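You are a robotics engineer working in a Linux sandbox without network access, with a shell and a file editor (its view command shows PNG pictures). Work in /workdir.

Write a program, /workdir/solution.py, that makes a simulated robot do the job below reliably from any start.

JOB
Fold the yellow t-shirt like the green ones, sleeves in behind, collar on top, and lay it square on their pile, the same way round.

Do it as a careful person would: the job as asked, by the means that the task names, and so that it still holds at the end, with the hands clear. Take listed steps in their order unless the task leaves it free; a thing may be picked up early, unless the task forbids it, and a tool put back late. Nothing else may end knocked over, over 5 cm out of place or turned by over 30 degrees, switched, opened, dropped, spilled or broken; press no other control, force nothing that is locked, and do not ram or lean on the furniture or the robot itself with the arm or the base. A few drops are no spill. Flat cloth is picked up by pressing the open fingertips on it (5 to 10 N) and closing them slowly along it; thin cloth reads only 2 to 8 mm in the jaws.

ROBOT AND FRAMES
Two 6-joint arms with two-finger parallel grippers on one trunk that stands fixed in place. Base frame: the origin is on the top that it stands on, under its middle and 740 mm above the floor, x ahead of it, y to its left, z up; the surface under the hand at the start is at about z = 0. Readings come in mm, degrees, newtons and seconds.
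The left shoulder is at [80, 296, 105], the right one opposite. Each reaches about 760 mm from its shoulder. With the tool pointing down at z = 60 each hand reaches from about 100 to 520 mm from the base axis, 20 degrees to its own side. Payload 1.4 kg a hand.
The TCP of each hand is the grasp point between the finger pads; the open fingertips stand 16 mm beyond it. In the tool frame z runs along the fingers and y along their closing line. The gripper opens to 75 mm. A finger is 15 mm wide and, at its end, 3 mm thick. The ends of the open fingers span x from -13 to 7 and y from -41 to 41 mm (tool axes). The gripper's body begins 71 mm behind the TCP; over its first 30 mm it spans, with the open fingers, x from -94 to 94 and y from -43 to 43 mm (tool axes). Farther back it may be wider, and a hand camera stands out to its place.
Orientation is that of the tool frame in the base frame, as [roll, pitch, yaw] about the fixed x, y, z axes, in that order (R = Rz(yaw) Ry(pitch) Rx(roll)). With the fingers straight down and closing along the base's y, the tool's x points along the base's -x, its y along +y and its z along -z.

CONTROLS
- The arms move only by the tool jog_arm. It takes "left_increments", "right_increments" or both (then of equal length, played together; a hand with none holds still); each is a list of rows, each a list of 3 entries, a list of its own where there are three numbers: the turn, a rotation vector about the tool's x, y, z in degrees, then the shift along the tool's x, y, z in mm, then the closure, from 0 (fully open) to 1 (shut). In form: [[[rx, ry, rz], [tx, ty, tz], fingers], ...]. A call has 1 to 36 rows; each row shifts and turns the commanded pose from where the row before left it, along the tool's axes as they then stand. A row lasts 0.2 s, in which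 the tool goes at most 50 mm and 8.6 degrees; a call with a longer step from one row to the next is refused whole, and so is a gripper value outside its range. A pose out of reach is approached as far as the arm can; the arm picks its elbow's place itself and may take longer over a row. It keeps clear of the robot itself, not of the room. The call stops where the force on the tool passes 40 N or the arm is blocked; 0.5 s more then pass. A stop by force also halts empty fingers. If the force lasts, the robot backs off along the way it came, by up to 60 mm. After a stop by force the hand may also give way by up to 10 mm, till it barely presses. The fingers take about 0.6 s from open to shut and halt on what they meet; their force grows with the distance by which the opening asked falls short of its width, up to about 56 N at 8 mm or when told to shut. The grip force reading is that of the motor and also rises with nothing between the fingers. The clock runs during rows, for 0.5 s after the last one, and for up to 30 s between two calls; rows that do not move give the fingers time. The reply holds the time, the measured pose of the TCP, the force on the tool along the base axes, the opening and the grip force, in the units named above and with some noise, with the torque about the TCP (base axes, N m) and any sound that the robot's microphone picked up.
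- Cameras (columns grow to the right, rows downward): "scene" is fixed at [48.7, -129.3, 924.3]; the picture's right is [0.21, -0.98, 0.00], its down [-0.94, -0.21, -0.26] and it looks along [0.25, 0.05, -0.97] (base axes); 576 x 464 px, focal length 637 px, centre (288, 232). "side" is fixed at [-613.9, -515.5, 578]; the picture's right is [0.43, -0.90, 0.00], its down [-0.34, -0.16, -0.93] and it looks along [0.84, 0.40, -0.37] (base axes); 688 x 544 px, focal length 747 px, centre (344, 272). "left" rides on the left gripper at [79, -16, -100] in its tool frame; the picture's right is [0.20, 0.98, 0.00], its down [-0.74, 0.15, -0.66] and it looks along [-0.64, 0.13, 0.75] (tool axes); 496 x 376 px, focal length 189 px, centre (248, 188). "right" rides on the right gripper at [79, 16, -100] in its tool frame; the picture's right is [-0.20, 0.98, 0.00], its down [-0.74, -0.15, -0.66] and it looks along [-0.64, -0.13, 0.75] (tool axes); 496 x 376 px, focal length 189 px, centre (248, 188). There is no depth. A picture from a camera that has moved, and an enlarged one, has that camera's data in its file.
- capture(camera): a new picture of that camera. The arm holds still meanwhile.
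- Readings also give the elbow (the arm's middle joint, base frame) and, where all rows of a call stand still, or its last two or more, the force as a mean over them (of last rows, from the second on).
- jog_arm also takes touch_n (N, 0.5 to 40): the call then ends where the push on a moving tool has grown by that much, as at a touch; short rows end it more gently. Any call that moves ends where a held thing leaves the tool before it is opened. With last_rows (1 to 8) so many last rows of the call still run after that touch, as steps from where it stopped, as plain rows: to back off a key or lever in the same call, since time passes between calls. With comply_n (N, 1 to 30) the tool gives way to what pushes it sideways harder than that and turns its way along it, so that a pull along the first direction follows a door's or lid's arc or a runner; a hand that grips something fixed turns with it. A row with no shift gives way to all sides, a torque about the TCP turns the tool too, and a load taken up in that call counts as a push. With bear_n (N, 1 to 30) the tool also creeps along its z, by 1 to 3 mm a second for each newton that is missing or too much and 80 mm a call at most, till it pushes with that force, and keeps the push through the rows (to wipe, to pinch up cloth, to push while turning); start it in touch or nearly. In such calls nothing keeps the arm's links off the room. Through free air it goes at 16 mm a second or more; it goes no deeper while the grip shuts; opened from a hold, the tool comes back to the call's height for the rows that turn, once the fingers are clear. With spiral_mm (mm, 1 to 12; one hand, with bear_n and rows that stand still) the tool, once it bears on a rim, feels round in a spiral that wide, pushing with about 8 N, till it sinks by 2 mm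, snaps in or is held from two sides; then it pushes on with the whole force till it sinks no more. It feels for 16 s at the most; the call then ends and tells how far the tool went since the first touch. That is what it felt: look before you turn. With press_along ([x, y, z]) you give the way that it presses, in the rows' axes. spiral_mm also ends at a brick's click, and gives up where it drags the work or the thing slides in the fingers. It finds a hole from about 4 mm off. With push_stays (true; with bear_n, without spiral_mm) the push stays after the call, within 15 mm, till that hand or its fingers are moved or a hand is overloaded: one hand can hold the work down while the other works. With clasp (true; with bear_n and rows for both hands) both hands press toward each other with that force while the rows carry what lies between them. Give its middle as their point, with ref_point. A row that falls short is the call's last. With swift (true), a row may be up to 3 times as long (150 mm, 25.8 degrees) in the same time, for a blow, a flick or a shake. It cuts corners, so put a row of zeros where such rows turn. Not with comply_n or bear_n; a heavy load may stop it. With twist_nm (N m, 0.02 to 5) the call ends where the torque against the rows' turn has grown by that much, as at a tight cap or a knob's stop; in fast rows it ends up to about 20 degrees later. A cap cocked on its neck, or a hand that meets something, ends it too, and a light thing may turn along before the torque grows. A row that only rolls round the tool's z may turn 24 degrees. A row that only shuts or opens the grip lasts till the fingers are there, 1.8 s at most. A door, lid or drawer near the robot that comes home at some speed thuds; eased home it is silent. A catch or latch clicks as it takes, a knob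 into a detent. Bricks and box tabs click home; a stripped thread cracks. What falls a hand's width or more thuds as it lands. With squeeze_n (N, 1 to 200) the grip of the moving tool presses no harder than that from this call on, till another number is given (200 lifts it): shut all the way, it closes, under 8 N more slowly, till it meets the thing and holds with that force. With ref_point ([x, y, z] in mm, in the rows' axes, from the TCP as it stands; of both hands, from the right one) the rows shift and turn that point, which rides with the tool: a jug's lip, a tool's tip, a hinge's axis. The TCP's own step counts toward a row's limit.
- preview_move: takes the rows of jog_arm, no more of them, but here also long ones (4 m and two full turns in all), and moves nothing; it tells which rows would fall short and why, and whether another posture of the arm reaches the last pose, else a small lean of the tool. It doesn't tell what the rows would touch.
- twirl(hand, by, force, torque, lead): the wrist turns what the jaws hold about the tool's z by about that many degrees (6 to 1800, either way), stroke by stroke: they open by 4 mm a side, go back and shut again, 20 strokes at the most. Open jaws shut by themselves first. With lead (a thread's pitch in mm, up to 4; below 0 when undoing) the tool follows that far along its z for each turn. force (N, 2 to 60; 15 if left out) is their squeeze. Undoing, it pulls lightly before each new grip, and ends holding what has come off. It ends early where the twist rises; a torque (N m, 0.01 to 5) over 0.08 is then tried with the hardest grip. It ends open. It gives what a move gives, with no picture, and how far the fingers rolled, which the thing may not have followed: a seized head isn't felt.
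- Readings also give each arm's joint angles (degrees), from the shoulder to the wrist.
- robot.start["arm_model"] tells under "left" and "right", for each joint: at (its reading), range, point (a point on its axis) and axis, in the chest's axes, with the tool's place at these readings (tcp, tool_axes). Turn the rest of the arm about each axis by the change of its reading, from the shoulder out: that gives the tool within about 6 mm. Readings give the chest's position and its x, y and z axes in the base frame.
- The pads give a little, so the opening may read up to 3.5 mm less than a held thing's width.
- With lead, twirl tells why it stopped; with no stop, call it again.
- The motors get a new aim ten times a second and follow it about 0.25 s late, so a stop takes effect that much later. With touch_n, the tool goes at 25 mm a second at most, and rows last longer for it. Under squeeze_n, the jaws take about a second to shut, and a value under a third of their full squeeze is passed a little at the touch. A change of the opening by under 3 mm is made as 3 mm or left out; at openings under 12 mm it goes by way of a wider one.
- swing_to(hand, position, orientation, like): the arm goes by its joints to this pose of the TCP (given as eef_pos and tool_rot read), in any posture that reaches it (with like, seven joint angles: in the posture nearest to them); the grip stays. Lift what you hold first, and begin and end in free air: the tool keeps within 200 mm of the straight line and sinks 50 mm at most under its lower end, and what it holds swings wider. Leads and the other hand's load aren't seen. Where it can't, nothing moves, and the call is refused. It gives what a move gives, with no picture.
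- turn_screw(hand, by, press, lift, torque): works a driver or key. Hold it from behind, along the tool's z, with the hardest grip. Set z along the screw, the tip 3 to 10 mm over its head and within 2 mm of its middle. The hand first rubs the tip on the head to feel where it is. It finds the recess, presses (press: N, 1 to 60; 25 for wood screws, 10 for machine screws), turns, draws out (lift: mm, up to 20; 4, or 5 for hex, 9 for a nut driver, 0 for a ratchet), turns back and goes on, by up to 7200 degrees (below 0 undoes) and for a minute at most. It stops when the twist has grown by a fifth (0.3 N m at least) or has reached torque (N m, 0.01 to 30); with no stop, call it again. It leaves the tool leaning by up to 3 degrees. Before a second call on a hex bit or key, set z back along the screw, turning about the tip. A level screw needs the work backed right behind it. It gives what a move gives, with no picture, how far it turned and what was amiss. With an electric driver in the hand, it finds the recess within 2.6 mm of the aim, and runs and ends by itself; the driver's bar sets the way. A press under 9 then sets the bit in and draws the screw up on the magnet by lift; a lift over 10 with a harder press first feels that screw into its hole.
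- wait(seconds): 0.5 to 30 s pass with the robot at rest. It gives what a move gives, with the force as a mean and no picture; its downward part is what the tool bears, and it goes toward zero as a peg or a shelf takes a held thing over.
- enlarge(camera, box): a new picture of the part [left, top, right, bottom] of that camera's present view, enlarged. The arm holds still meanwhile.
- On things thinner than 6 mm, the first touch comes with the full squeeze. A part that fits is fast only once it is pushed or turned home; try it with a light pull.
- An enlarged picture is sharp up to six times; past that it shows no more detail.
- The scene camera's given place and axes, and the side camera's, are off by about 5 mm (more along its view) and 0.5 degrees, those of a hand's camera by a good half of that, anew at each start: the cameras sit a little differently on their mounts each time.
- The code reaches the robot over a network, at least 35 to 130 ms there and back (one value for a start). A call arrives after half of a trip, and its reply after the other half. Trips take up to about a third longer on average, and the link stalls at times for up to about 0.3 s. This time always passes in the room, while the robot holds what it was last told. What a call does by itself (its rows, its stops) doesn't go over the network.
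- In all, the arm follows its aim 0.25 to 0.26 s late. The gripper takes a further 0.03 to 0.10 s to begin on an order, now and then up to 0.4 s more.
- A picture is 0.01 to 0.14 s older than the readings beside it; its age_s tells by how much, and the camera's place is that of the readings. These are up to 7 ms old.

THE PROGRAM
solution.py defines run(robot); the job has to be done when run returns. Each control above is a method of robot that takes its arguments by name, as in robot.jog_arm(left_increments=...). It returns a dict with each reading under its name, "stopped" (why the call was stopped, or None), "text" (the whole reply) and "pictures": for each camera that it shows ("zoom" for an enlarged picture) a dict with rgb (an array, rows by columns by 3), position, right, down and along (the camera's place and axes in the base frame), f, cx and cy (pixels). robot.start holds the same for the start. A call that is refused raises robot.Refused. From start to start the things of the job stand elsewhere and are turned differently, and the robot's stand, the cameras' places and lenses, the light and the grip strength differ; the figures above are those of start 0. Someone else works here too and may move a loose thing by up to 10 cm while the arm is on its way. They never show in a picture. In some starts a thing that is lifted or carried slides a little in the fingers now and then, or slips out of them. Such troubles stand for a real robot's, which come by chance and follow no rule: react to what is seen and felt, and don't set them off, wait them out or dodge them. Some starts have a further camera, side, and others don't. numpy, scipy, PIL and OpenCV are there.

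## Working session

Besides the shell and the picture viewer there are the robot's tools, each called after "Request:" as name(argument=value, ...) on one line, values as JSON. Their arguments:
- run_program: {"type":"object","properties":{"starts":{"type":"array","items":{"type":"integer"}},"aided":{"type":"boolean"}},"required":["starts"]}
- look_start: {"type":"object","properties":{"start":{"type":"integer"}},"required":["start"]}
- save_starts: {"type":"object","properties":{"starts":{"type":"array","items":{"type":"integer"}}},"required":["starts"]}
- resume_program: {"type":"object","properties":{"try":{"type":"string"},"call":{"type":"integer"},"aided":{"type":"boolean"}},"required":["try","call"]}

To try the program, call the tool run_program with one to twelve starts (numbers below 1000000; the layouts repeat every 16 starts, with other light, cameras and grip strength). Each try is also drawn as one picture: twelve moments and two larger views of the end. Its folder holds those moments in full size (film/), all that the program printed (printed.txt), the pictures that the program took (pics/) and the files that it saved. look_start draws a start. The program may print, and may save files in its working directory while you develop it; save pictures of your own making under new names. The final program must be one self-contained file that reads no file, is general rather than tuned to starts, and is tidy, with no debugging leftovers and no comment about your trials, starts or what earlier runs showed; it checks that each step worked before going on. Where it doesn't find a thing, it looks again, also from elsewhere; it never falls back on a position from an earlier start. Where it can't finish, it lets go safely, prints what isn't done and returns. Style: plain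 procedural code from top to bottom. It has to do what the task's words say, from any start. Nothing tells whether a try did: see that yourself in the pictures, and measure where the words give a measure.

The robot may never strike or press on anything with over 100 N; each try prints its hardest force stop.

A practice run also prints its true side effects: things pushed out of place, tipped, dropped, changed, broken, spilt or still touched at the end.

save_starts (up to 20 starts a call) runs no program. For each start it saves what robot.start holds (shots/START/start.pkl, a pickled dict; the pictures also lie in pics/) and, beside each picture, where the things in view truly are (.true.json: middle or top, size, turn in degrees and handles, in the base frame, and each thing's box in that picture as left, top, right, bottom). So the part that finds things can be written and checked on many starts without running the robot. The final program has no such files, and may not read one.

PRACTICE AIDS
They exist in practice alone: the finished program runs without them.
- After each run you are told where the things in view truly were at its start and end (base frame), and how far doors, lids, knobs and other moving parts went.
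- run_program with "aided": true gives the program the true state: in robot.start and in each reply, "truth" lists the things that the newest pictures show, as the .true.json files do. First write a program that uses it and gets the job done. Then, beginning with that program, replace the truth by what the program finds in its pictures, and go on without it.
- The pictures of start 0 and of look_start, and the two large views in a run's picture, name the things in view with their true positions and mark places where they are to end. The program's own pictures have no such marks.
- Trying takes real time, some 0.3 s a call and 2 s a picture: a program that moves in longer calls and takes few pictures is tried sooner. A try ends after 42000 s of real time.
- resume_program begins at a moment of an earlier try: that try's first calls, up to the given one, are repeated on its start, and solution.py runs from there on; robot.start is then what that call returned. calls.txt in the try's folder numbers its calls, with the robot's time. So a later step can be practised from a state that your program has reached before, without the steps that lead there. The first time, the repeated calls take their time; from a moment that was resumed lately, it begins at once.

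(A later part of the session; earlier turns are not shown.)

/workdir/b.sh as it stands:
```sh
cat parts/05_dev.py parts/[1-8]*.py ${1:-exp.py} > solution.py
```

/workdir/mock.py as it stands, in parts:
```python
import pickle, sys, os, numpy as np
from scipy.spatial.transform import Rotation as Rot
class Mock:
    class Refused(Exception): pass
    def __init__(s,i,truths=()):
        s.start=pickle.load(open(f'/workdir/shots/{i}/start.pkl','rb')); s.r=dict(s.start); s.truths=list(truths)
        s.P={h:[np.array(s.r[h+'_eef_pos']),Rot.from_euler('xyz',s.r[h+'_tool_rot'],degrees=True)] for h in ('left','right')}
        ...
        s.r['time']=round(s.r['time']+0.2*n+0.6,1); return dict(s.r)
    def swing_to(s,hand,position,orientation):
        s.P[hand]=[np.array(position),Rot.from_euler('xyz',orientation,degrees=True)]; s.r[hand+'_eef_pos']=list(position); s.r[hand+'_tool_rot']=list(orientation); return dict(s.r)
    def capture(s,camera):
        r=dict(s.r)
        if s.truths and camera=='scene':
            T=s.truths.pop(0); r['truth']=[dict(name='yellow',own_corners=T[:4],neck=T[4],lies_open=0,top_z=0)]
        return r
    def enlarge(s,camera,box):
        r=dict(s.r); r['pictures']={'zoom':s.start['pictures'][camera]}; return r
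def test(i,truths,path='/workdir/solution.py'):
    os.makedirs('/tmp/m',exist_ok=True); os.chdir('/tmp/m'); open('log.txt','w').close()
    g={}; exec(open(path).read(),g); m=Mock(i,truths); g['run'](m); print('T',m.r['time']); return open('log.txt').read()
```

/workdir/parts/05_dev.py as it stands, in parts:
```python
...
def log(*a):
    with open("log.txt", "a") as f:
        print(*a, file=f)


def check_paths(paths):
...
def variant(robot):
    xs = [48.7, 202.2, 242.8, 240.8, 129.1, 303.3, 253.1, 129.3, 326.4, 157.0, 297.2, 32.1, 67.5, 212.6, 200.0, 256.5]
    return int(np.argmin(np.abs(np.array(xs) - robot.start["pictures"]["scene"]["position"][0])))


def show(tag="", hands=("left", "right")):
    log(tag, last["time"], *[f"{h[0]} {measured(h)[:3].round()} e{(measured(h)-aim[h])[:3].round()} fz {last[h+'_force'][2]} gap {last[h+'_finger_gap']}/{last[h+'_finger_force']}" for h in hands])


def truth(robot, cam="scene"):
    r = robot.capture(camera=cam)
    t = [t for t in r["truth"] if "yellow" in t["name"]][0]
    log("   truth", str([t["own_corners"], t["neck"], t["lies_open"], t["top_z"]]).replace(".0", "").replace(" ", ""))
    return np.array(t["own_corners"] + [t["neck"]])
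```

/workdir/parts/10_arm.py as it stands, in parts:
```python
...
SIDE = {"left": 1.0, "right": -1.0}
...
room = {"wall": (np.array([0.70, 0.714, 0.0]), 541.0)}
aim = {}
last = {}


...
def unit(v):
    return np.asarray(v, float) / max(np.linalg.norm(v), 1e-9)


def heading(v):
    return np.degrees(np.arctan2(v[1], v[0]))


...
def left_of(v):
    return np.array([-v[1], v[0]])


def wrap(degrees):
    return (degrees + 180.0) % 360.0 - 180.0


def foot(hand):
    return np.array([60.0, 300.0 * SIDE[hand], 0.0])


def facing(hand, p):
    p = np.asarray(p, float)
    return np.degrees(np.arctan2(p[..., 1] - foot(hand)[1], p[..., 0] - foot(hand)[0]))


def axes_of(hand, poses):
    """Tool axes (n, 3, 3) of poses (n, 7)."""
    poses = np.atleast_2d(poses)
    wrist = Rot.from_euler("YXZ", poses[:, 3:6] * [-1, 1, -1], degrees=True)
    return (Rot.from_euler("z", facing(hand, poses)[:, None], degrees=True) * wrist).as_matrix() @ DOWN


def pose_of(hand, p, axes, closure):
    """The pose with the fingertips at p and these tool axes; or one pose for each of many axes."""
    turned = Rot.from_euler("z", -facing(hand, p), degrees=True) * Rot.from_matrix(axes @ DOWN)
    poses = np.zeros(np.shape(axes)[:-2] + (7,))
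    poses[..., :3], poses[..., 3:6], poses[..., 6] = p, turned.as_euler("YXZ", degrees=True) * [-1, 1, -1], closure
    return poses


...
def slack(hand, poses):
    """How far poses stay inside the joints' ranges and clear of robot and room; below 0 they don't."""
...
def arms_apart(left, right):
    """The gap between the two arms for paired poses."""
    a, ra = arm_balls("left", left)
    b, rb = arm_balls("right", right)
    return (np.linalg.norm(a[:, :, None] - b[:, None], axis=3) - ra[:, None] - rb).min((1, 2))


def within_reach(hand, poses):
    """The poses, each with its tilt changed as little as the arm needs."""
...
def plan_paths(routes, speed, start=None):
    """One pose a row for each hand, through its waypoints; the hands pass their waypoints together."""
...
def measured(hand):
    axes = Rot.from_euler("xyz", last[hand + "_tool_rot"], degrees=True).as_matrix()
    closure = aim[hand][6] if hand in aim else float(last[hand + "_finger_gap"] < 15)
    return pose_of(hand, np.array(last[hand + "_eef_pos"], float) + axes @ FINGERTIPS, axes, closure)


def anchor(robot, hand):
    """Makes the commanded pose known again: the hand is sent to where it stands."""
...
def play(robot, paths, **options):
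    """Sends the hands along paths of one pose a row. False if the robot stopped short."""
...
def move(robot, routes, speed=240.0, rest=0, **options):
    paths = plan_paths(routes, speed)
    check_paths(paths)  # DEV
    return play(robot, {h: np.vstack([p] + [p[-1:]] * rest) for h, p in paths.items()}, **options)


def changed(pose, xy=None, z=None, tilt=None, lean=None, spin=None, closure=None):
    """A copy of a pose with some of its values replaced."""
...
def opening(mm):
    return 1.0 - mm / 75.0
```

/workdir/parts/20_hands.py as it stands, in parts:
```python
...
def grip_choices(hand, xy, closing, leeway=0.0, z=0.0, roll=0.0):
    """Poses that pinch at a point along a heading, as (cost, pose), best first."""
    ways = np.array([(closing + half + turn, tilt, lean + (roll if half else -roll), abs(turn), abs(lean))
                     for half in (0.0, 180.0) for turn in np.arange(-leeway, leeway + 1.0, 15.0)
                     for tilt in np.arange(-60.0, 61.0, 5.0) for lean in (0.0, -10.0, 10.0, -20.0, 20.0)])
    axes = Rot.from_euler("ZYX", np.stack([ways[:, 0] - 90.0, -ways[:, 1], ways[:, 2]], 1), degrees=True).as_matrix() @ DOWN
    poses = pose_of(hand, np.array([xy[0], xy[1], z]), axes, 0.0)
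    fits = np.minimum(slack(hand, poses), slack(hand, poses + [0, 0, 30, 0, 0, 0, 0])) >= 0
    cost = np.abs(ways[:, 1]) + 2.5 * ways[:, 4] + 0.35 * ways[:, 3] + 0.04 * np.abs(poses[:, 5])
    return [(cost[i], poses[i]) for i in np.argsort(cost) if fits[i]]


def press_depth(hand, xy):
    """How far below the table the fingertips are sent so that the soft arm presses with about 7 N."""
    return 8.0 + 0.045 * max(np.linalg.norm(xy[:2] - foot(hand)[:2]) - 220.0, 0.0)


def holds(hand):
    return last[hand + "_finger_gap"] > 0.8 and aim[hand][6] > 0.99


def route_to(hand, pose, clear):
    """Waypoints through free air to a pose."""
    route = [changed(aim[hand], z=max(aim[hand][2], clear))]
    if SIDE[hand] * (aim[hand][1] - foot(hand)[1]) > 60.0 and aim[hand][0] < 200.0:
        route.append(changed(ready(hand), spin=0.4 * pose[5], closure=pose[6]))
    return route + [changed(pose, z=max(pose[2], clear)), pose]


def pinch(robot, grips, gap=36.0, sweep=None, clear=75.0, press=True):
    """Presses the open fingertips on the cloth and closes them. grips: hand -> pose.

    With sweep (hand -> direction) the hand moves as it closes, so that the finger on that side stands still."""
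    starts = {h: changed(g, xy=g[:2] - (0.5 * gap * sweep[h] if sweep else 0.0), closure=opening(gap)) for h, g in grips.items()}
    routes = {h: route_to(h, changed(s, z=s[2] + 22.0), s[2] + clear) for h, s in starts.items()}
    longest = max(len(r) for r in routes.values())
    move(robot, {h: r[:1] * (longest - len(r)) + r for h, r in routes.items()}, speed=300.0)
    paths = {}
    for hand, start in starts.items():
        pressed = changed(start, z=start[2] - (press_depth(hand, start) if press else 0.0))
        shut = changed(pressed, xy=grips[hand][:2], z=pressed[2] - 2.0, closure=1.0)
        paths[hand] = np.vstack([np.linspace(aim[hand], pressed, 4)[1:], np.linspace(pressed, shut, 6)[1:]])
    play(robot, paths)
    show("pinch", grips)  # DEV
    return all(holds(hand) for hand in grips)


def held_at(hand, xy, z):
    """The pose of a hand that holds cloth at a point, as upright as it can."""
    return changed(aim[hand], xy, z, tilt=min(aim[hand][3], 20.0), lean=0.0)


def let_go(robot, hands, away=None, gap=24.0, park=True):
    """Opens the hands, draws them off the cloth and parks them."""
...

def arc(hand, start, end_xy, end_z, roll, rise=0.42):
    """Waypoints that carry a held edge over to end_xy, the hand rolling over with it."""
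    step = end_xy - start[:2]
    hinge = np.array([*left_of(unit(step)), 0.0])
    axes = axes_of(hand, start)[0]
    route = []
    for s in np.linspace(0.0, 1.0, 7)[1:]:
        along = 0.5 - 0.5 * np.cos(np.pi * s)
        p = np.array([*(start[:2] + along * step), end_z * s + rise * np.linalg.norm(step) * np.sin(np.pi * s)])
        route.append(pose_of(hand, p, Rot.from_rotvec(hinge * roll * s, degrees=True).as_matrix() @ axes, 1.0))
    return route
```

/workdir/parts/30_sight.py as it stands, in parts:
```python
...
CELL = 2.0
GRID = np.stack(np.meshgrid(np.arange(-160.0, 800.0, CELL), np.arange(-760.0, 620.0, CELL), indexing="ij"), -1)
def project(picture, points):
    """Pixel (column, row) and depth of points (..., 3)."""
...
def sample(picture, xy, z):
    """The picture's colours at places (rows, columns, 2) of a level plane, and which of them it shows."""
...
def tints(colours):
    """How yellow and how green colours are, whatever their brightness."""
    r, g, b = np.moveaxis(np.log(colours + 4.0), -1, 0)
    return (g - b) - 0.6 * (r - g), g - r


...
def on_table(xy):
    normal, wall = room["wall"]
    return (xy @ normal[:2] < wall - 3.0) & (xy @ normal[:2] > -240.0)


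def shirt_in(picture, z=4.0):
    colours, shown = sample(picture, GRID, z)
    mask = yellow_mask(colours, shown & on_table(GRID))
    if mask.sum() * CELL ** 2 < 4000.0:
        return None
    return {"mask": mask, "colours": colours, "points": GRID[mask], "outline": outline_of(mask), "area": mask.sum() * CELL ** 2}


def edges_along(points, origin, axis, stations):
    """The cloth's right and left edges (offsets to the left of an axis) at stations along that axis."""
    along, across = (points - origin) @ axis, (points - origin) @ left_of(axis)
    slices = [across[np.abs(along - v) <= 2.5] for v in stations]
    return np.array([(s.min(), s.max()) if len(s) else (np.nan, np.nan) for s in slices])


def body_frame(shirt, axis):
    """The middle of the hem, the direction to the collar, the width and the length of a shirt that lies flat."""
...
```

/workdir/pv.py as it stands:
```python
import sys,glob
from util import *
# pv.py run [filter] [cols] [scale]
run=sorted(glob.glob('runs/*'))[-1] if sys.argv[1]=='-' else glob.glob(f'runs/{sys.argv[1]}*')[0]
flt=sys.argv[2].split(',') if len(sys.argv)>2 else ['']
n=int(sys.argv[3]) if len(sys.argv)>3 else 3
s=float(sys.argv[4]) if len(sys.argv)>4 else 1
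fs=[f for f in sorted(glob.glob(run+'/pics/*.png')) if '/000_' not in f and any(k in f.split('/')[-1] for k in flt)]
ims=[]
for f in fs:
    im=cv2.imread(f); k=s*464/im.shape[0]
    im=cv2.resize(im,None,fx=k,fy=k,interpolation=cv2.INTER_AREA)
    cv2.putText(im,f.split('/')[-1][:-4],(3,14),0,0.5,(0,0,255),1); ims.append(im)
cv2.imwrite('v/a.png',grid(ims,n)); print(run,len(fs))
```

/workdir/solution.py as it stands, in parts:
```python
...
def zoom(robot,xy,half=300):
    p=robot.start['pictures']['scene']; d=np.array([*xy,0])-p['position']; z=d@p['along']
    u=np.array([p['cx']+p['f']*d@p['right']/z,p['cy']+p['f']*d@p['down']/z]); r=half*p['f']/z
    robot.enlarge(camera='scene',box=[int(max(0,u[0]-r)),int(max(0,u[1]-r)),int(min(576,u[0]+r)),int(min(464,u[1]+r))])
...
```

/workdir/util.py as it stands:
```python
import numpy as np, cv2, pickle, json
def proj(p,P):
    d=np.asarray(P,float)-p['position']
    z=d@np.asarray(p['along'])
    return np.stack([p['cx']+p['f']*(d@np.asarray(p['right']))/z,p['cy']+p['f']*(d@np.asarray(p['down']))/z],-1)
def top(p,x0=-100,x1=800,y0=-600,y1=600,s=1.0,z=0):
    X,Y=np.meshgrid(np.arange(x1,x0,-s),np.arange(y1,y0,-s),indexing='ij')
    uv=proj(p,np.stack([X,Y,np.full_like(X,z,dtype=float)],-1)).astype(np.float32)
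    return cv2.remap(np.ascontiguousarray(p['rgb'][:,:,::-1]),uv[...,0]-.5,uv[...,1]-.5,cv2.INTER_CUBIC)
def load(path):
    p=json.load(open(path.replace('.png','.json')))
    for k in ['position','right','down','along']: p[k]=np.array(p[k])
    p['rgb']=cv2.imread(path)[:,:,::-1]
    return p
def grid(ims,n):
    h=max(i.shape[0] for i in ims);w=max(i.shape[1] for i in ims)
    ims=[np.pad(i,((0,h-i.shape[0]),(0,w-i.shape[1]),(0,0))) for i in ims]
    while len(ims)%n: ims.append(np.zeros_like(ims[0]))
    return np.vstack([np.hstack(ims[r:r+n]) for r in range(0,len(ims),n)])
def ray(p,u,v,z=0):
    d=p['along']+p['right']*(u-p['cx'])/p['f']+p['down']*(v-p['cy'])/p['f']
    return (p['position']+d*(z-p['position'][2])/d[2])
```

View /workdir/v/a.png

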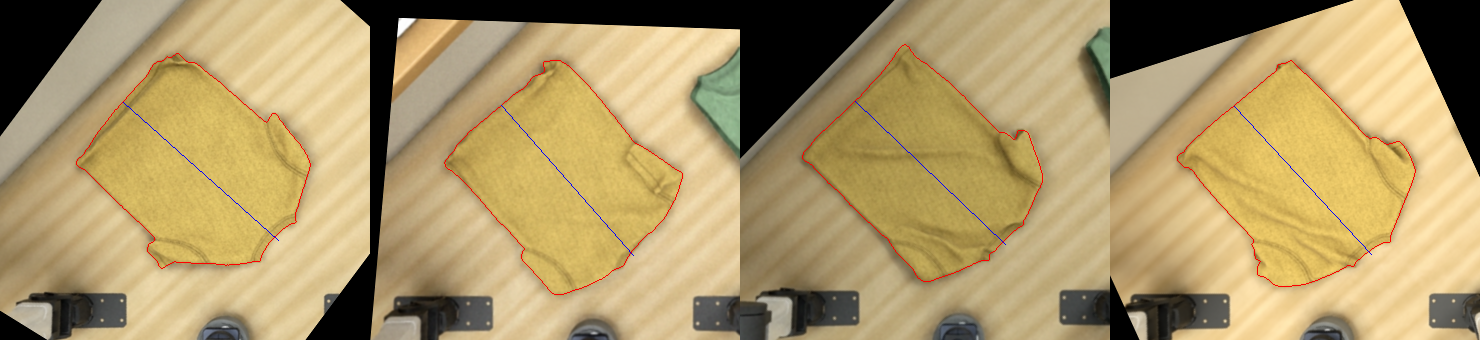

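```bash
cd /workdir && cat >> parts/30_sight.py <<'E'


def seen_from_hand(robot, hand, shirt, near, z=3.0):
    """How far the cloth round a point lies off its place in the scene picture, as the hand's camera sees it."""
    picture = robot.capture(camera=hand)["pictures"][hand]
    half, play_room = 40, 16
    i, j = np.round((near - GRID[0, 0]) / CELL).astype(int)
    window = GRID[i - half:i + half + 1, j - half:j + half + 1]
    colours, shown = sample(picture, window, z)
    yellow, green = tints(colours)
    bright = colours.max(-1) > 0.5 * np.percentile(colours.max(-1)[shown], 70)
    usable = ndimage.binary_erosion(shown & bright & (green < 0.0) & on_table(window), iterations=2)
    if usable.sum() < 500:
        return None
    table, cloth = np.percentile(yellow[usable], [5.0, 95.0])
    if cloth - table < 0.2:
        return None
    weight = usable * np.exp(-((window - near) ** 2).sum(-1) / (2 * 45.0 ** 2))
    vote = weight * np.clip(4.0 * (yellow - 0.5 * (table + cloth)) / (cloth - table), -1.0, 1.0)
    reach = half + play_room
    known = 2.0 * shirt["mask"][i - reach:i + reach + 1, j - reach:j + reach + 1] - 1.0
    fit = cv2.matchTemplate(known.astype(np.float32), vote.astype(np.float32), cv2.TM_CCORR) / np.abs(vote).sum()
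    shifts = CELL * (play_room - np.moveaxis(np.indices(fit.shape), 0, -1))
    best = np.unravel_index(np.argmax(fit - 5e-5 * (shifts ** 2).sum(-1)), fit.shape)
    log("   hand", hand, shifts[best], fit[best].round(2))  # DEV
    return shifts[best] if fit[best] > 0.75 else None
E
python3 - <<'E'
import re
s=open('/workdir/parts/20_hands.py').read()
s=s.replace("""    cost = np.abs(ways[:, 1]) + 2.5 * ways[:, 4] + 0.35 * ways[:, 3] + 0.04 * np.abs(poses[:, 5])
""","""    radial = np.abs(np.sin(np.radians(poses[:, 5]))) * max(np.linalg.norm(xy - foot(hand)[:2]) - 380.0, 0.0)
    cost = np.abs(ways[:, 1]) + 4.0 * ways[:, 4] + 0.35 * ways[:, 3] + 0.04 * np.abs(poses[:, 5]) + 0.4 * radial
""")
a=s.index('def pinch('); b=s.index('def held_at(')
s=s[:a]+'''def pinch(robot, grips, shirt=None, gap=36.0, sweep=None, clear=75.0, press=True):
    """Presses the open fingertips on the cloth and closes them. grips: hand -> pose.

    With shirt, each hand's camera corrects its aim first. With sweep (hand -> direction) the hand
    moves as it closes, so that the finger on that side stands still."""
    slides = {h: 0.5 * gap * sweep[h] if sweep and h in sweep else np.zeros(2) for h in grips}
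    starts = {h: changed(g, xy=g[:2] - slides[h], closure=opening(gap)) for h, g in grips.items()}
    routes = {h: route_to(h, changed(s, z=s[2] + 22.0), s[2] + clear) for h, s in starts.items()}
    longest = max(len(r) for r in routes.values())
    move(robot, {h: r[:1] * (longest - len(r)) + r for h, r in routes.items()}, speed=300.0)
    paths = {}
    for hand, start in starts.items():
        shift = seen_from_hand(robot, hand, shirt, grips[hand][:2]) if shirt else None
        offset[hand] = shift if shift is not None else np.zeros(2)
        xy = start[:2] + offset[hand] - np.clip(measured(hand)[:2] - aim[hand][:2], -12.0, 12.0)
        depth = press_depth(hand, xy) if press else 0.0
        above = changed(start, xy, start[2] + 4.0)
        pressed = changed(start, xy - 0.5 * depth * unit(xy - foot(hand)[:2]), start[2] - depth)
        shut = changed(pressed, pressed[:2] + slides[hand], pressed[2] - 2.0, closure=1.0)
        paths[hand] = np.vstack([np.linspace(aim[hand], above, 3)[1:], np.linspace(above, pressed, 3)[1:],
                                 np.linspace(pressed, shut, 6)[1:], shut])
    play(robot, paths)
    show("pinch", grips)  # DEV
    return all(holds(hand) for hand in grips)


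'''+s[b:]
open('/workdir/parts/20_hands.py','w').write(s)
s=open('/workdir/parts/10_arm.py').read()
s=s.replace("aim = {}\n","aim = {}\noffset = {}\n")
open('/workdir/parts/10_arm.py','w').write(s)
s=open('/workdir/parts/05_dev.py').read()
s=s.replace('''robot.start["pictures"]["scene"]["position"][0]''','''(robot.start.get("pictures", {}).get("scene") or robot.capture(camera="scene")["pictures"]["scene"])["position"][0]''')
s+='''

N = np.array([.70, .714]) if "np" in dir() else None
'''.replace('\nN = np.array([.70, .714]) if "np" in dir() else None\n','')
open('/workdir/parts/05_dev.py','w').write(s)
E
cat > parts/85_dev.py <<'E'


N=np.array([.70,.714]); TT=np.array([.714,-.70])
def tn(t,n): return t*TT+n*N
def G(hand,xy,closing,leeway=0,**k):
    return grip_choices(hand,np.array(xy[:2],float),closing,leeway,**k)[0][1]
def look(robot,xy=None,half=310):
    xy=tn(205,260) if xy is None else xy
    if 'scene' not in room: room['scene']=robot.capture(camera='scene')['pictures']['scene']
    p=room['scene']; u,z=project(p,[*xy,0]); r=half*p['f']/z
    r=robot.enlarge(camera='scene',box=[int(max(0,u[0]-r)),int(max(0,u[1]-r)),int(min(576,u[0]+r)),int(min(464,u[1]+r))])
    return shirt_in(r['pictures']['zoom'])
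def begin(robot):
    last.update(robot.wait(seconds=0.5))
    for h in SIDE: anchor(robot,h)
    return variant(robot)
E
cat > exp.py <<'E'
def side_fold(robot,shirt,body,s,across,half=90.0,inset=15.0,roll=0):
    hem,axis=body['hem'],body['axis']; out=s*left_of(axis)
    stations=np.arange(280.0,365.0,5.0)
    e=np.abs(edges_along(shirt['points'],hem,axis,stations)[:,int(s>0)])
    k=np.nanargmax(e+0.15*stations)
    spots=[(25.0,abs(edges_along(shirt['points'],hem,axis,[30.0])[0,int(s>0)])),(stations[k]-5,e[k])]
    log('spots',np.round(spots))
    grips,ends,sweep={},{},{}
    for hand,(v,u) in zip(('left','right'),spots):
        xy=hem+axis*v+out*(u-inset); ends[hand]=hem+axis*v+out*(2*half-(u-inset)+6)
        acr=across and np.linalg.norm(xy-foot(hand)[:2])<450
        grips[hand]=G(hand,xy,heading(out) if acr else heading(axis),15)
        log(hand,grips[hand].round())
    if not pinch(robot,grips,shirt): return False
    routes={}
    for h in grips:
        st=changed(grips[h],xy=grips[h][:2]+offset[h],closure=1.0)
        routes[h]=[changed(st,z=8)]+arc(h,st,ends[h]+offset[h],12.0,roll,0.4)
    move(robot,routes,speed=130); show('folded')
    let_go(robot,grips,away={h:-out*18 for h in grips},gap=20)
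    return True
def run(robot):
    v=begin(robot)
    shirt=look(robot); body=body_frame(shirt,-N); T=truth(robot)
    log('scene off',(T[:2,:2].mean(0)-body['hem']).round())
    for s in (-1,1):
        if not side_fold(robot,shirt,body,s,across=v in (9,8),roll=[0,30][v==9]): return
        shirt=look(robot)
        log(np.round(edges_along(shirt['points'],body['hem'],body['axis'],np.arange(20,400,50))).T.tolist())
E
sh b.sh
python3 - <<'E'
s=open('/workdir/mock.py').read()
s=s.replace("    def swing_to(","    def wait(s,seconds): return dict(s.r)\n    def swing_to(")
s=s.replace("r['pictures']={'zoom':s.start['pictures'][camera]}","r['pictures']={'zoom':(s.pics.pop(0) if len(s.pics)>1 else s.pics[0]) if s.pics else s.start['pictures'][camera]}")
s=s.replace("def __init__(s,i,truths=()):","def __init__(s,i,truths=(),pics=()):\n        s.pics=[load(p) for p in pics]")
s=s.replace("def test(i,truths,path","def test(i,truths,pics=(),path").replace("Mock(i,truths)","Mock(i,truths,pics)")
s=s.replace("import pickle,","from util import load\nimport glob, pickle,")
s=s.replace("    def capture(s,camera):\n        r=dict(s.r)\n","    def capture(s,camera):\n        r=dict(s.r)\n        if camera in s.P: r['pictures']={camera:hand_pic(s,camera)}\n")
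s+='''
def hand_pic(s,h):
    p=dict(s.start['pictures'][h]); R0=Rot.from_euler('xyz',s.start[h+'_tool_rot'],degrees=True); R=s.P[h][1]*R0.inv()
    p['position']=s.P[h][0]+R.apply(np.array(p['position'])-s.start[h+'_eef_pos'])
    for k in ('right','down','along'): p[k]=R.apply(p[k])
    p['rgb']=np.full_like(p['rgb'],120); return p
def Z(run,k=-1): return sorted(glob.glob(f'/workdir/runs/{run}/pics/*zoom.png'))[k]
'''
open('/workdir/mock.py','w').write(s)
E
cat > t.py <<'E'
from mock import *
T2=[[300,270,0],[535,50,0]]+[[0,0,0]]*3
for i in [9,1]: print(test(i,[T2]*5,[Z(f'010_start{i}')]))
E
python3 t.py | grep -v "truth\|^pinch\|^folded\|^\[\["
```

```text
T 24.6
scene off [-59. -50.]
spots [[ 25. 153.]
 [340. 168.]]
left [359. 286.   0.  10.  11. -48.   0.]
right [132.  68.   0.  -0.   0.  18.   0.]
spots [[ 25. 150.]
 [295. 192.]]
left [557.  99.   0.  20.  -2.   6.   0.]
right [ 402. -127.    0.   -0.    0.  -20.    0.]

T 25.8
scene off [-59. -32.]
spots [[ 25. 156.]
 [275. 195.]]
left [356. 269.   0.  -0.   0.  37.   0.]
right [158. 111.   0.  -0.   0. -61.   0.]
spots [[ 25. 144.]
 [315. 176.]]
left [555.  86.   0.  20.  -1.   4.   0.]
right [ 382. -149.    0.   -0.    0.   68.    0.]
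```

Request:
resume_program(try="runs/010_start9", call=22, aided=true)

```text
start 9: the program ran to its end; ended at 95 s after 24 calls; force stops 0; side effects: none; picture: runs/011_start9/film.png
truly, at the start (base frame, mm): yellow stamped t-shirt middle [228.0, -173.0, 30.0], its own corners (two of the hem, then the upper outer ends) [[195.0, -189.0, 2.0], [161.0, -141.0, 2.0], [174.0, -181.0, 23.0], [252.0, -148.0, 2.0]], the middle of its top edge [207.0, -104.0, 2.0], 21% lying open; folded green t-shirt middle [524.0, -372.0, 31.0], turned -68.0 degrees; folded green t-shirt middle [528.0, -362.0, 10.0], turned -71.0 degrees
truly, at the end (base frame, mm): yellow stamped t-shirt middle [344.0, 39.0, 8.0], its own corners (two of the hem, then the upper outer ends) [[460.0, 242.0, 13.0], [517.0, 141.0, 2.0], [404.0, -129.0, 15.0], [195.0, 30.0, 28.0]], the middle of its top edge [191.0, -84.0, 2.0], 65% lying open; folded green t-shirt middle [524.0, -372.0, 31.0], turned -68.0 degrees
```

```bash
cd /workdir && d=$(ls -d runs/* | tail -1) && echo $d && cut -c1-220 $d/log.txt; python3 pv.py - zoom,left,right 4 0.75
```

```text
runs/011_start9
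   truth [[[362,309,2],[583,108,2],[395,-127,14],[176,77,1]],[189,-87,2],0.84,41]
scene off [-4. -1.]
spots [[ 25. 151.]
 [340. 169.]]
left [360. 285.   0.  10.  11. -49.   0.]
right [131.  68.   0.  -0.   0.  17.   0.]
   hand left [12.  4.] 0.98
   hand right [  2. -12.] 1.0
pinch 72.5 l [383. 282.   6.] e[ 6. -6. 21.] fz 12.6 gap 2.6/47.2 r [136.  56.   9.] e[ 2.  4. 25.] fz 12.8 gap 2.2/47.8
folded 75.0 l [437. 224.  14.] e[ 2. -6.  2.] fz -2.1 gap 2.6/47.1 r [228. -28.  20.] e[ 6. -1.  8.] fz 4.1 gap 2.2/46.9
[[-82.0, -82.0, -82.0, -83.0, -84.0, -85.0, -85.0, -83.0], [150.0, 155.0, 158.0, 156.0, 155.0, 163.0, 181.0, 155.0]]
spots [[ 25. 150.]
 [290. 192.]]
left [557.  99.   0.  20.  -2.   6.   0.]
right [ 406. -123.    0.   -0.    0.  -20.    0.]
   hand left [ 20. -22.] 0.91
   hand right [-2.  0.] 0.95
STOP None ["row 2 (row 2: the arm can't take that pose from this posture; short by 15.0 mm and 1.0 deg"] [([581.0, 82.0, 18.0], [-4.4, 2.1, 0.6]), ([409.0, -119.0, 16.0], [0.1, 0.6, 4.6])]
pinch 87.2 l [581.  83.  17.] e[ 0.  1. -2.] fz -1.2 gap 34.4/0.0 r [ 408. -119.   17.] e[-0.  0.  0.] fz 0.6 gap 37.4/0.2
folded 89.8 l [518. 129.  21.] e[ 2. -5.  9.] fz 6.0 gap 3.0/14.1 r [275. -12.  18.] e[-6. -4.  6.] fz 0.5 gap 0.0/40.7
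[[-83.0, -82.0, -83.0, -83.0, -84.0, -85.0, -85.0, -83.0], [102.0, 132.0, 145.0, 152.0, 156.0, 181.0, 187.0, 152.0]]
runs/011_start9 7
```

View /workdir/v/a.png

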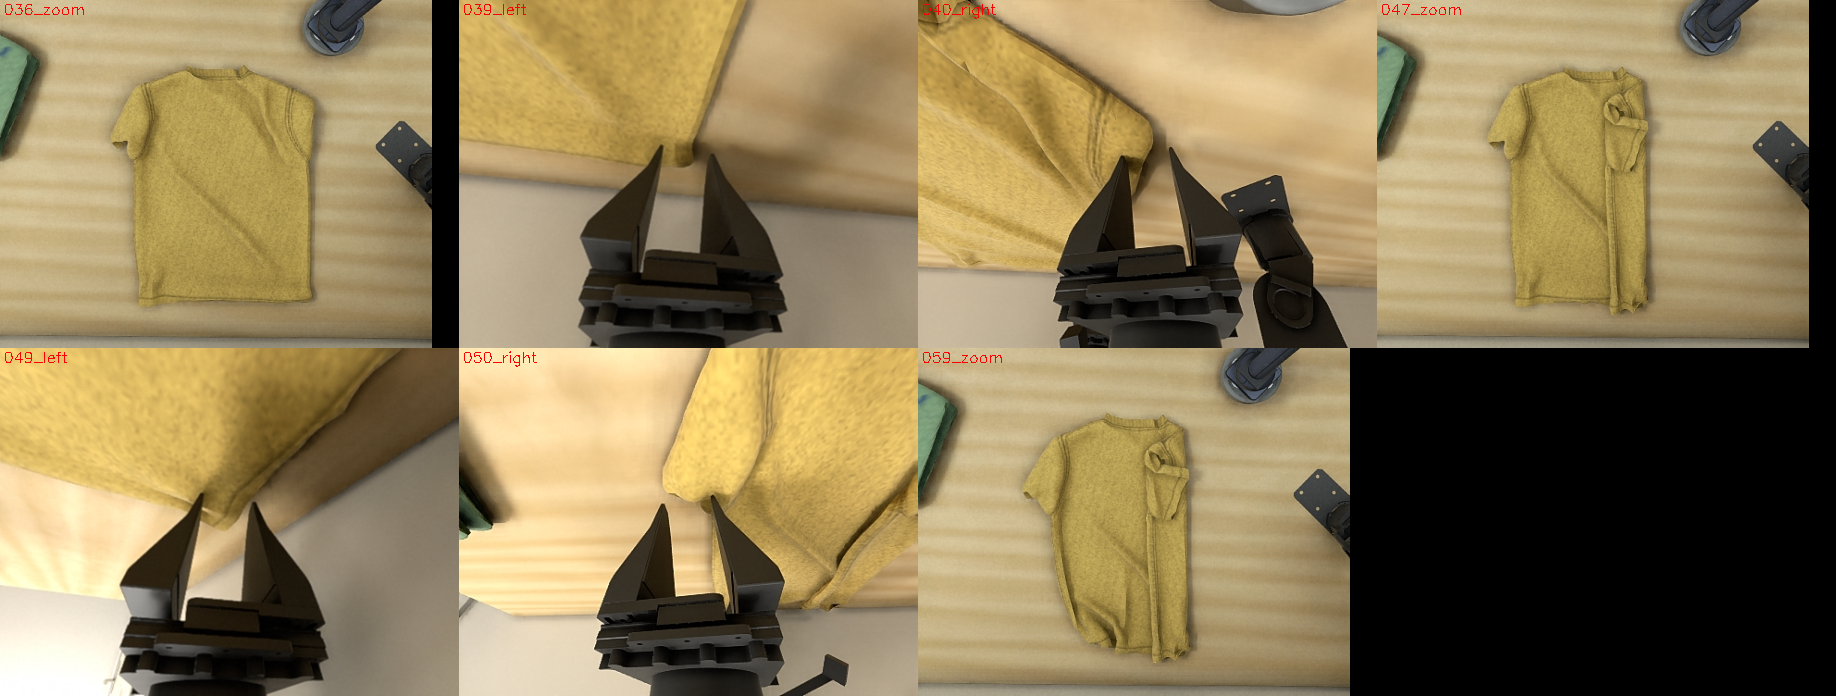

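```bash
cd /workdir && cat > s3.py <<'E'
import glob,re,sys
from util import *
from scipy import optimize, ndimage
from scipy.spatial.transform import Rotation as Rot
g={}; exec(''.join(open(f).read() for f in sorted(glob.glob('parts/[0-8]*.py'))),g)
d='runs/011_start9/pics/'
ims=[]
for zf,hf in [('036_zoom','039_left'),('036_zoom','040_right'),('047_zoom','049_left'),('047_zoom','050_right')]:
    s=g['shirt_in'](load(d+zf+'.png')); p=load(d+hf+'.png')
    m=s['mask']; sd=2*(ndimage.distance_transform_edt(~m)-ndimage.distance_transform_edt(m)); sd=ndimage.gaussian_filter(sd,1)
    rgb=cv2.GaussianBlur(p['rgb'].astype(np.float32),(0,0),1); y,gr=g['tints'](rgb)
    ok=ndimage.binary_erosion((rgb.max(-1)>70)&(gr<0),iterations=4)
    lo,hi=np.percentile(y[ok],[25,90]); mm=g['largest_patch'](ok&(y>hi-0.17))
    e=mm&~ndimage.binary_erosion(mm)&ndimage.binary_erosion(ok,iterations=3)
    v,u=np.nonzero(e); rays=p['along']+np.outer(u+.5-p['cx'],p['right'])/p['f']+np.outer(v+.5-p['cy'],p['down'])/p['f']
    sg=1 if 'left' in hf else -1
    A=np.array([[0.2*sg,.98,0],[-.74,.15*sg,-.66],[-.64,.13*sg,.75]]); R=np.array([p['right'],p['down'],p['along']]).T@A
    tip=p['position']+R@(np.array([-3,0,16])-[79,-16*sg,-100])
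    def pts(x):
        Q=Rot.from_rotvec(x[3:],degrees=True); c=tip+x[:3]+Q.apply(p['position']-tip); r=Q.apply(rays)
        k=(3-c[2])/np.minimum(r[:,2],-0.05); return c[:2]+k[:,None]*r[:,:2]+[4,1],k
    def res(x):
        q,k=pts(x); dd=ndimage.map_coordinates(sd,((q-g['GRID'][0,0])/2).T,order=1,mode='nearest')
        return np.concatenate([dd/(k/100)/3,x[:3]/20,x[3:]/8])
    x=optimize.least_squares(res,np.zeros(6),loss='soft_l1').x
    print(hf,tip.round(),'tip err',x[:3].round(1),'rot',x[3:].round(1),len(u),np.median(np.abs(res(x))).round(2))
    im=s['colours'][...,::-1].astype(np.uint8).copy()
    for xx,c in((np.zeros(6),(255,0,0)),(x,(0,0,255))):
        q=np.clip(((pts(xx)[0]-g['GRID'][0,0])/2).astype(int),0,[479,689]); im[q[:,0],q[:,1]]=c
    ims.append(im[80:420,230:600][::-1,::-1])
cv2.imwrite('v/a.png',grid(ims,4))
E
python3 s3.py
```

```text
039_left [353. 284.  26.] tip err [ 129.2 -149.2  152.3] rot [-3.9 54.  25.5] 502 0.53
040_right [129.  69.  33.] tip err [132.7 -91.2 240.6] rot [ 44.7  36.7 -61.2] 742 1.32
049_left [550. 105.  24.] tip err [ 25.9   5.8 -38.9] rot [28.1 40.9 -4.6] 359 0.53
050_right [ 402. -120.   31.] tip err [-16.6  -2.   16. ] rot [-3.1 -5.8  3.1] 328 0.31
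```

View /workdir/v/a.png

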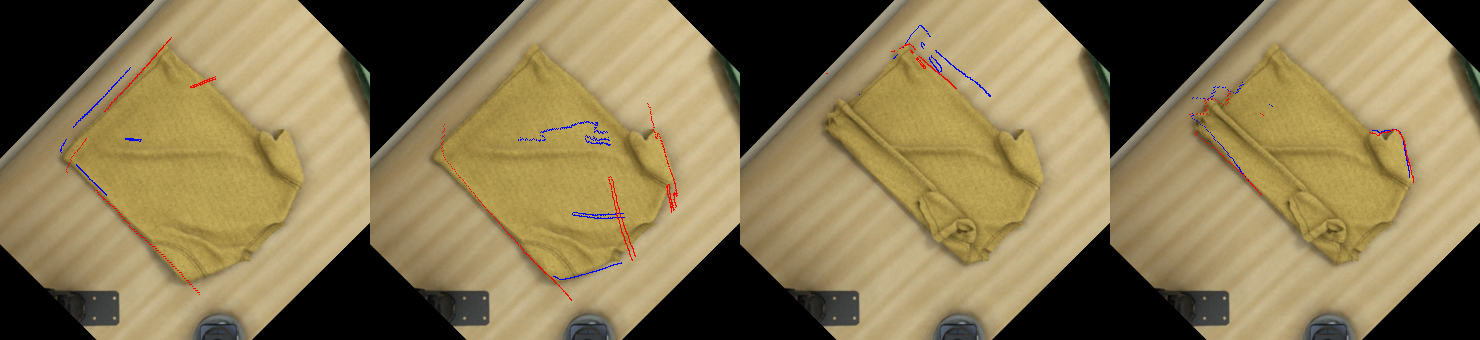

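```bash
cd /workdir && python3 - <<'E'
s=open('/workdir/parts/20_hands.py').read()
s=s.replace("""    fits = np.minimum(slack(hand, poses), slack(hand, poses + [0, 0, 30, 0, 0, 0, 0])) >= 0
""","""    out = 10.0 * unit(xy - foot(hand)[:2])
    fits = np.min([slack(hand, poses + [*step, 0, 0, 0, 0]) for step in ((0, 0, 0), (*out, 30), (*-out, 30))], axis=0) >= 0
""")
a=s.index('def pinch('); b=s.index('def held_at(')
s=s[:a]+'''def pressed_at(hand, pose):
    """The command that brings the soft arm's fingertips onto a place with about 7 N."""
    out = pose[:2] - foot(hand)[:2]
    beyond = np.linalg.norm(out) - 220.0
    return changed(pose, pose[:2] - 0.08 * max(beyond - 210.0, 0.0) * unit(out), pose[2] - 8.0 - 0.045 * max(beyond, 0.0))


def descent(hand, start, press):
    end = pressed_at(hand, start) if press else start
    return np.array([changed(start, z=start[2] + 8.0), changed(start, z=start[2] - 2.0 * press), 0.5 * (start + end), end])


def pinch(robot, grips, shirt=None, gap=36.0, sweep=None, clear=75.0, press=True):
    """Presses the open fingertips on the cloth and closes them. grips: hand -> pose.

    With shirt, each hand's camera tells where the tips have come down, and a poor aim is put right.
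    With sweep (hand -> direction) the hand moves as it closes, so that the finger on that side stands still.
    Returns where each hand has taken hold, or None if one of them is empty."""
    slides = {h: 0.5 * gap * sweep[h] if sweep and h in sweep else np.zeros(2) for h in grips}
    wanted = {h: g[:2] - slides[h] for h, g in grips.items()}
    starts = {h: changed(g, wanted[h] + offset[h], closure=opening(gap)) for h, g in grips.items()}
    routes = {h: route_to(h, changed(s, z=s[2] + 25.0), s[2] + clear) for h, s in starts.items()}
    longest = max(len(r) for r in routes.values())
    paths = plan_paths({h: r[:1] * (longest - len(r)) + r for h, r in routes.items()}, 300.0)
    check_paths(paths)  # DEV
    play(robot, {h: np.vstack([p, p[-1], descent(h, starts[h], press)]) for h, p in paths.items()})
    for attempt in range(2 if shirt else 0):
        again = {}
        for hand in grips if attempt == 0 else list(astray):
            shift = seen_from_hand(robot, hand, shirt)
            if shift is None:
                continue
            offset[hand] = shift
            miss = measured(hand)[:2] - shift - wanted[hand]
            log("   miss", hand, miss.round())  # DEV
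            if attempt == 0 and np.linalg.norm(miss) > 7.0:
                above = changed(starts[hand], z=starts[hand][2] + 25.0)
                starts[hand] = changed(starts[hand], starts[hand][:2] - miss)
                again[hand] = np.vstack([0.5 * (aim[hand] + above), above, changed(starts[hand], z=above[2]),
                                         changed(starts[hand], z=above[2]), descent(hand, starts[hand], press)])
        astray = again
        if again:
            play(robot, again)
    taken = {h: measured(h)[:2] + slides[h] - offset[h] for h in grips}
    shut = {h: changed(aim[h], aim[h][:2] + slides[h], aim[h][2] - 2.0, closure=1.0) for h in grips}
    play(robot, {h: np.vstack([np.linspace(aim[h], s, 6)[1:], s]) for h, s in shut.items()})
    show("pinch", grips)  # DEV
    return taken if all(holds(hand) for hand in grips) else None


'''+s[b:]
a=s.index('def press_depth('); b=s.index('def holds(')
s=s[:a]+s[b:]
s=s.replace('''return last[hand + "_finger_gap"] > 0.8 and aim[hand][6] > 0.99''','''return 0.8 < last[hand + "_finger_gap"] < 25.0 and aim[hand][6] > 0.99''')
open('/workdir/parts/20_hands.py','w').write(s)
s=open('/workdir/parts/10_arm.py').read()
s=s.replace("offset = {}\n","offset = {hand: np.zeros(2) for hand in SIDE}\n")
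s=s.replace('''    closure = aim[hand][6] if hand in aim else float(last[hand + "_finger_gap"] < 15)
''','''    gap = last[hand + "_finger_gap"]
    closure = 1.0 if gap < 12.0 else opening(gap)
''')
open('/workdir/parts/10_arm.py','w').write(s)
s=open('/workdir/parts/30_sight.py').read()
s=s.replace('''def seen_from_hand(robot, hand, shirt, near, z=3.0):
    """How far the cloth round a point lies off its place in the scene picture, as the hand's camera sees it."""
''','''def seen_from_hand(robot, hand, shirt):
    """How far the cloth under the fingertips lies off its place in the scene picture, as the hand's camera sees it."""
    pose = measured(hand)
    near, z = pose[:2], pose[2] - 10.0 * abs(np.sin(np.radians(pose[3]))) + 3.0
''')
s=s.replace("(2 * 45.0 ** 2)","(2 * 35.0 ** 2)")
s=s.replace("np.argmax(fit - 5e-5 * (shifts ** 2).sum(-1))","np.argmax(fit - 1e-4 * ((shifts - offset[hand]) ** 2).sum(-1))")
open('/workdir/parts/30_sight.py','w').write(s)
E
cat > exp.py <<'E'
def side_fold(robot,shirt,body,s,across,half=92.0,inset=15.0,roll=0):
    hem,axis=body['hem'],body['axis']; out=s*left_of(axis)
    stations=np.arange(280.0,365.0,5.0)
    e=np.abs(edges_along(shirt['points'],hem,axis,stations)[:,int(s>0)])
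    k=np.nanargmax(e+0.15*stations)
    spots=[(28.0,abs(edges_along(shirt['points'],hem,axis,[30.0])[0,int(s>0)])),(stations[k]+5,e[k])]
    log('spots',np.round(spots).tolist())
    grips={}
    for hand,(v,u) in zip(('left','right'),spots):
        xy=hem+axis*v+out*(u-inset)
        acr=across and np.linalg.norm(xy-foot(hand)[:2])<450
        grips[hand]=G(hand,xy,heading(out) if acr else heading(axis),15)
    taken=pinch(robot,grips,shirt)
    if not taken: return False
    routes={}
    for h in grips:
        u=(taken[h]-hem)@out; end=taken[h]+out*(2*(half-u)+8)
        st=changed(grips[h],xy=taken[h]+offset[h],closure=1.0)
        routes[h]=[changed(st,z=8)]+arc(h,st,end+offset[h],12.0,roll,0.4)
    move(robot,routes,speed=130); show('folded')
    let_go(robot,grips,away={h:-out*18 for h in grips},gap=20)
    return True
def half_fold(robot,shirt,body,length=222):
    hem,axis=body['hem'],body['axis']; c=left_of(axis)
    e=edges_along(shirt['points'],hem,axis,[30.0])[0]
    grips={}
    for hand,u in (('left',e[0]+22),('right',e[1]-22)):
        v0=edges_along(shirt['points'],hem,-c,[-u])[0,0]
        xy=hem+axis*(v0+18)+c*u
        grips[hand]=G(hand,xy,heading(c),30); log(hand,grips[hand].round())
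    taken=pinch(robot,grips,shirt)
    if not taken: return False
    line=body['length']-length+6
    routes={}
    for h in grips:
        v=(taken[h]-hem)@axis; end=taken[h]+axis*(2*(line-v))
        st=changed(grips[h],xy=taken[h]+offset[h],closure=1.0)
        r=arc(h,st,end+offset[h],24.0,0,0.36)
        for i,p in enumerate(r): p[3:6]=grips[h][3:6]*[1-(i+1)/6,1,1]+(p[3:6]-grips[h][3:6])*[0,0,1]
        routes[h]=[changed(st,z=10)]+r
    move(robot,routes,speed=170); show('half')
    let_go(robot,grips,away={h:axis*15 for h in grips},gap=20)
    return True
def run(robot):
    v=begin(robot)
    shirt=look(robot); body=body_frame(shirt,-N); T=truth(robot)
    log('scene off',(T[:2,:2].mean(0)-body['hem']).round())
    for s in (-1,1):
        if not side_fold(robot,shirt,body,s,across=v in (9,8),roll=[0,30][v==9]): return
        shirt=look(robot)
        log(np.round(edges_along(shirt['points'],body['hem'],body['axis'],np.arange(20,400,50))).T.tolist())
    body=body_frame(shirt,-N); log(body)
    half_fold(robot,shirt,body)
    shirt=look(robot); truth(robot)
E
sh b.sh
cat > t.py <<'E'
from mock import *
T2=[[300,270,0],[535,50,0]]+[[0,0,0]]*3
import cv2, json, shutil
from util import *
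# synthetic strip picture
f=Z('011_start9',1); p=load(f); im=p['rgb'][:,:,::-1].copy()
N=np.array([.7,.714]);TT=np.array([.714,-.7])
q=proj(p,[[*(t*TT+n*N),0] for t,n in ((280,20),(420,20),(420,510),(280,510))]).astype(np.int32); cv2.fillPoly(im,[q],(120,180,215)); cv2.imwrite('/tmp/syn.png',im); shutil.copy(f.replace('.png','.json'),'/tmp/syn.json')
for i in [9]: print(test(i,[T2]*5,[Z(f'010_start{i}'),f,'/tmp/syn.png']))
E
python3 t.py | grep -v "truth\|^pinch\|^folded\|^\[\["
```

```text
T 46.6
scene off [-59. -50.]
spots [[28.0, 153.0], [350.0, 168.0]]
spots [[28.0, 150.0], [300.0, 193.0]]
{'hem': array([482.12879083, 211.87280733]), 'axis': array([-0.70267847, -0.71150753]), 'width': np.float64(166.0632342423958), 'length': np.float64(415.22484262322115)}
left [435. 252.   0.  23.  27. -47.   0.]
right [510. 155.   0.  43.  10.  12.   0.]
REACH left -21.8 [ 167.  -19.   44.   34.   27. -122.    1.]
half 39.8 l [162. -25.  24.] e[ 0. -0. -0.] fz 0.0 gap 2/0.0 r [271. -87.  24.] e[ 0.  0. -0.] fz 0.4 gap 2/0.0
REACH left -22.9 [ 158.  -28.   33.   33.   27. -123.    1.]
```

```bash
cd /workdir && python3 - <<'E'
s=open('/workdir/parts/20_hands.py').read()
a=s.index('def arc(')
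s=s[:a]+'''def carried(hand, grip, xy, z, upright=1.0, turn=0.0):
    """The pose of a hand that has carried its hold elsewhere, turned it, and come so much of the way upright."""
    spin = grip[5] + wrap(facing(hand, xy) - facing(hand, grip)) - turn
    return changed(grip, xy, z, (1.0 - upright) * grip[3], (1.0 - upright) * grip[4], spin, 1.0)


def grip_for(hand, xy, closing, leeway=0.0, to=None, z=0.0):
    """The best pose to pinch at a point, from which the hand can go on to another point without turning."""
    for _, grip in grip_choices(hand, np.asarray(xy, float), closing, leeway, z)[:150]:
        if to is None or slack(hand, within_reach(hand, carried(hand, grip, to, z + 20.0)))[0] >= 0:
            return grip
    return None


def arc(hand, grip, end_xy, end_z, rise=0.4):
    """Waypoints that carry a held edge over to end_xy."""
    step = end_xy - grip[:2]
    route = [changed(grip, z=grip[2] + 8.0, closure=1.0)]
    for s in np.linspace(0.0, 1.0, 7)[1:]:
        along = 0.5 - 0.5 * np.cos(np.pi * s)
        z = grip[2] + (end_z - grip[2]) * s + rise * np.linalg.norm(step) * np.sin(np.pi * s)
        route.append(carried(hand, grip, grip[:2] + along * step, z, s))
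    return route
'''
open('/workdir/parts/20_hands.py','w').write(s)
s=open('/workdir/exp.py').read()
s=s.replace("routes[h]=[changed(st,z=8)]+arc(h,st,end+offset[h],12.0,roll,0.4)","routes[h]=arc(h,st,end+offset[h],12.0,0.4)")
a=s.index("        r=arc(h,st,end"); b=s.index("    move(robot,routes,speed=170)")
s=s[:a]+"        routes[h]=arc(h,st,end+offset[h],24.0,0.36)\n"+s[b:]
s=s.replace("grips[hand]=G(hand,xy,heading(c),30)","grips[hand]=grip_for(hand,xy,heading(axis),90,xy+axis*360)")
open('/workdir/exp.py','w').write(s)
E
sh b.sh; python3 t.py | grep -v "truth\|^pinch\|^folded\|^\[\["
```

```text
T 40.4
scene off [-59. -50.]
spots [[28.0, 153.0], [350.0, 168.0]]
spots [[28.0, 150.0], [300.0, 193.0]]
{'hem': array([482.12879083, 211.87280733]), 'axis': array([-0.70267847, -0.71150753]), 'width': np.float64(166.0632342423958), 'length': np.float64(415.22484262322115)}
left [435. 252.   0.  -6.  14.  67.   0.]
right [510. 155.   0.  43.  10.  12.   0.]
ARMS -31.0
ARMS -30.0
half 35.8 l [162. -25.  24.] e[ 0.  0. -0.] fz 0.0 gap 2/0.0 r [271. -87.  24.] e[ 0. -0.  0.] fz 0.4 gap 2/0.0
ARMS -26.0
```

```bash
cd /workdir && python3 - <<'E'
s=open('/workdir/parts/20_hands.py').read()
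a=s.index('def grip_for('); b=s.index('def arc(')
s=s[:a]+'''def grips_for(wishes, z=0.0):
    """The best poses to pinch with, or None. wishes: hand -> (point, closing heading, leeway, point to go on to)."""
    choices = {}
    for hand, (xy, closing, leeway, to) in wishes.items():
        found = grip_choices(hand, np.asarray(xy, float), closing, leeway, z)[:160]
        if found and to is not None:
            ends = within_reach(hand, [carried(hand, grip, to, z + 20.0) for _, grip in found])
            found = [choice for choice, room_left in zip(found, slack(hand, ends)) if room_left >= 0]
        if not found:
            return None
        choices[hand] = found[:80]
    if len(choices) == 1:
        return {hand: found[0][1] for hand, found in choices.items()}
    pairs = sorted(((a + b, left, right) for a, left in choices["left"] for b, right in choices["right"]), key=lambda p: p[0])
    clear = arms_apart(np.array([p[1] for p in pairs]), np.array([p[2] for p in pairs])) >= 0
    return dict(zip(SIDE, pairs[np.argmax(clear)][1:])) if clear.any() else None


def leaned_apart(routes):
    """Routes of both hands, with the hands leaned away from each other where they come close."""
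    result = {hand: [] for hand in SIDE}
    for poses in zip(routes["left"], routes["right"]):
        hinge = np.array([*left_of(unit(poses[0][:2] - poses[1][:2])), 0.0])
        tried = []
        for hand, pose in zip(SIDE, poses):
            leans = Rot.from_rotvec(np.outer(np.arange(0.0, 36.0, 5.0), SIDE[hand] * hinge), degrees=True)
            tried.append(within_reach(hand, pose_of(hand, pose[:3], leans.as_matrix() @ axes_of(hand, pose)[0], pose[6])))
        best = np.argmax(np.minimum(arms_apart(*tried), 4.0))
        for hand, options in zip(SIDE, tried):
            result[hand].append(options[best])
    return result


'''+s[b:]
s=s.replace('''    if SIDE[hand] * (aim''','''    if SIDE[hand] * (aim''')
open('/workdir/parts/20_hands.py','w').write(s)
s=open('/workdir/exp.py').read()
s=s.replace("grips[hand]=grip_for(hand,xy,heading(axis),90,xy+axis*360); log(hand,grips[hand].round())","grips[hand]=(xy,heading(axis),90,xy+axis*360)\n    grips=grips_for(grips); log(np.round(list(grips.values())).tolist())")
s=s.replace("move(robot,routes,speed=170)","move(robot,leaned_apart(routes),speed=170)")
open('/workdir/exp.py','w').write(s)
E
sh b.sh; time python3 t.py | grep -v "truth\|^pinch\|^folded"
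```

```text
T 40.4
scene off [-59. -50.]
spots [[28.0, 153.0], [350.0, 168.0]]
[[-82.0, -82.0, -82.0, -83.0, -84.0, -84.0, -85.0, -82.0], [150.0, 154.0, 157.0, 156.0, 155.0, 163.0, 181.0, 155.0]]
spots [[28.0, 150.0], [300.0, 193.0]]
[[-82.0, -80.0, -82.0, -83.0, -84.0, -84.0, -85.0, -82.0], [84.0, 82.0, 81.0, 81.0, 80.0, 80.0, 80.0, 79.0]]
{'hem': array([482.12879083, 211.87280733]), 'axis': array([-0.70267847, -0.71150753]), 'width': np.float64(166.0632342423958), 'length': np.float64(415.22484262322115)}
[[435.0, 252.0, 0.0, 11.0, 2.0, 52.0, 0.0], [510.0, 155.0, 0.0, 43.0, 10.0, 12.0, 0.0]]
half 35.8 l [162. -25.  24.] e[ 0.  0. -0.] fz 0.0 gap 2/0.0 r [271. -87.  24.] e[ 0. -0.  0.] fz 0.4 gap 2/0.0

real	0m1.538s
user	0m1.660s
sys	0m0.092s
```

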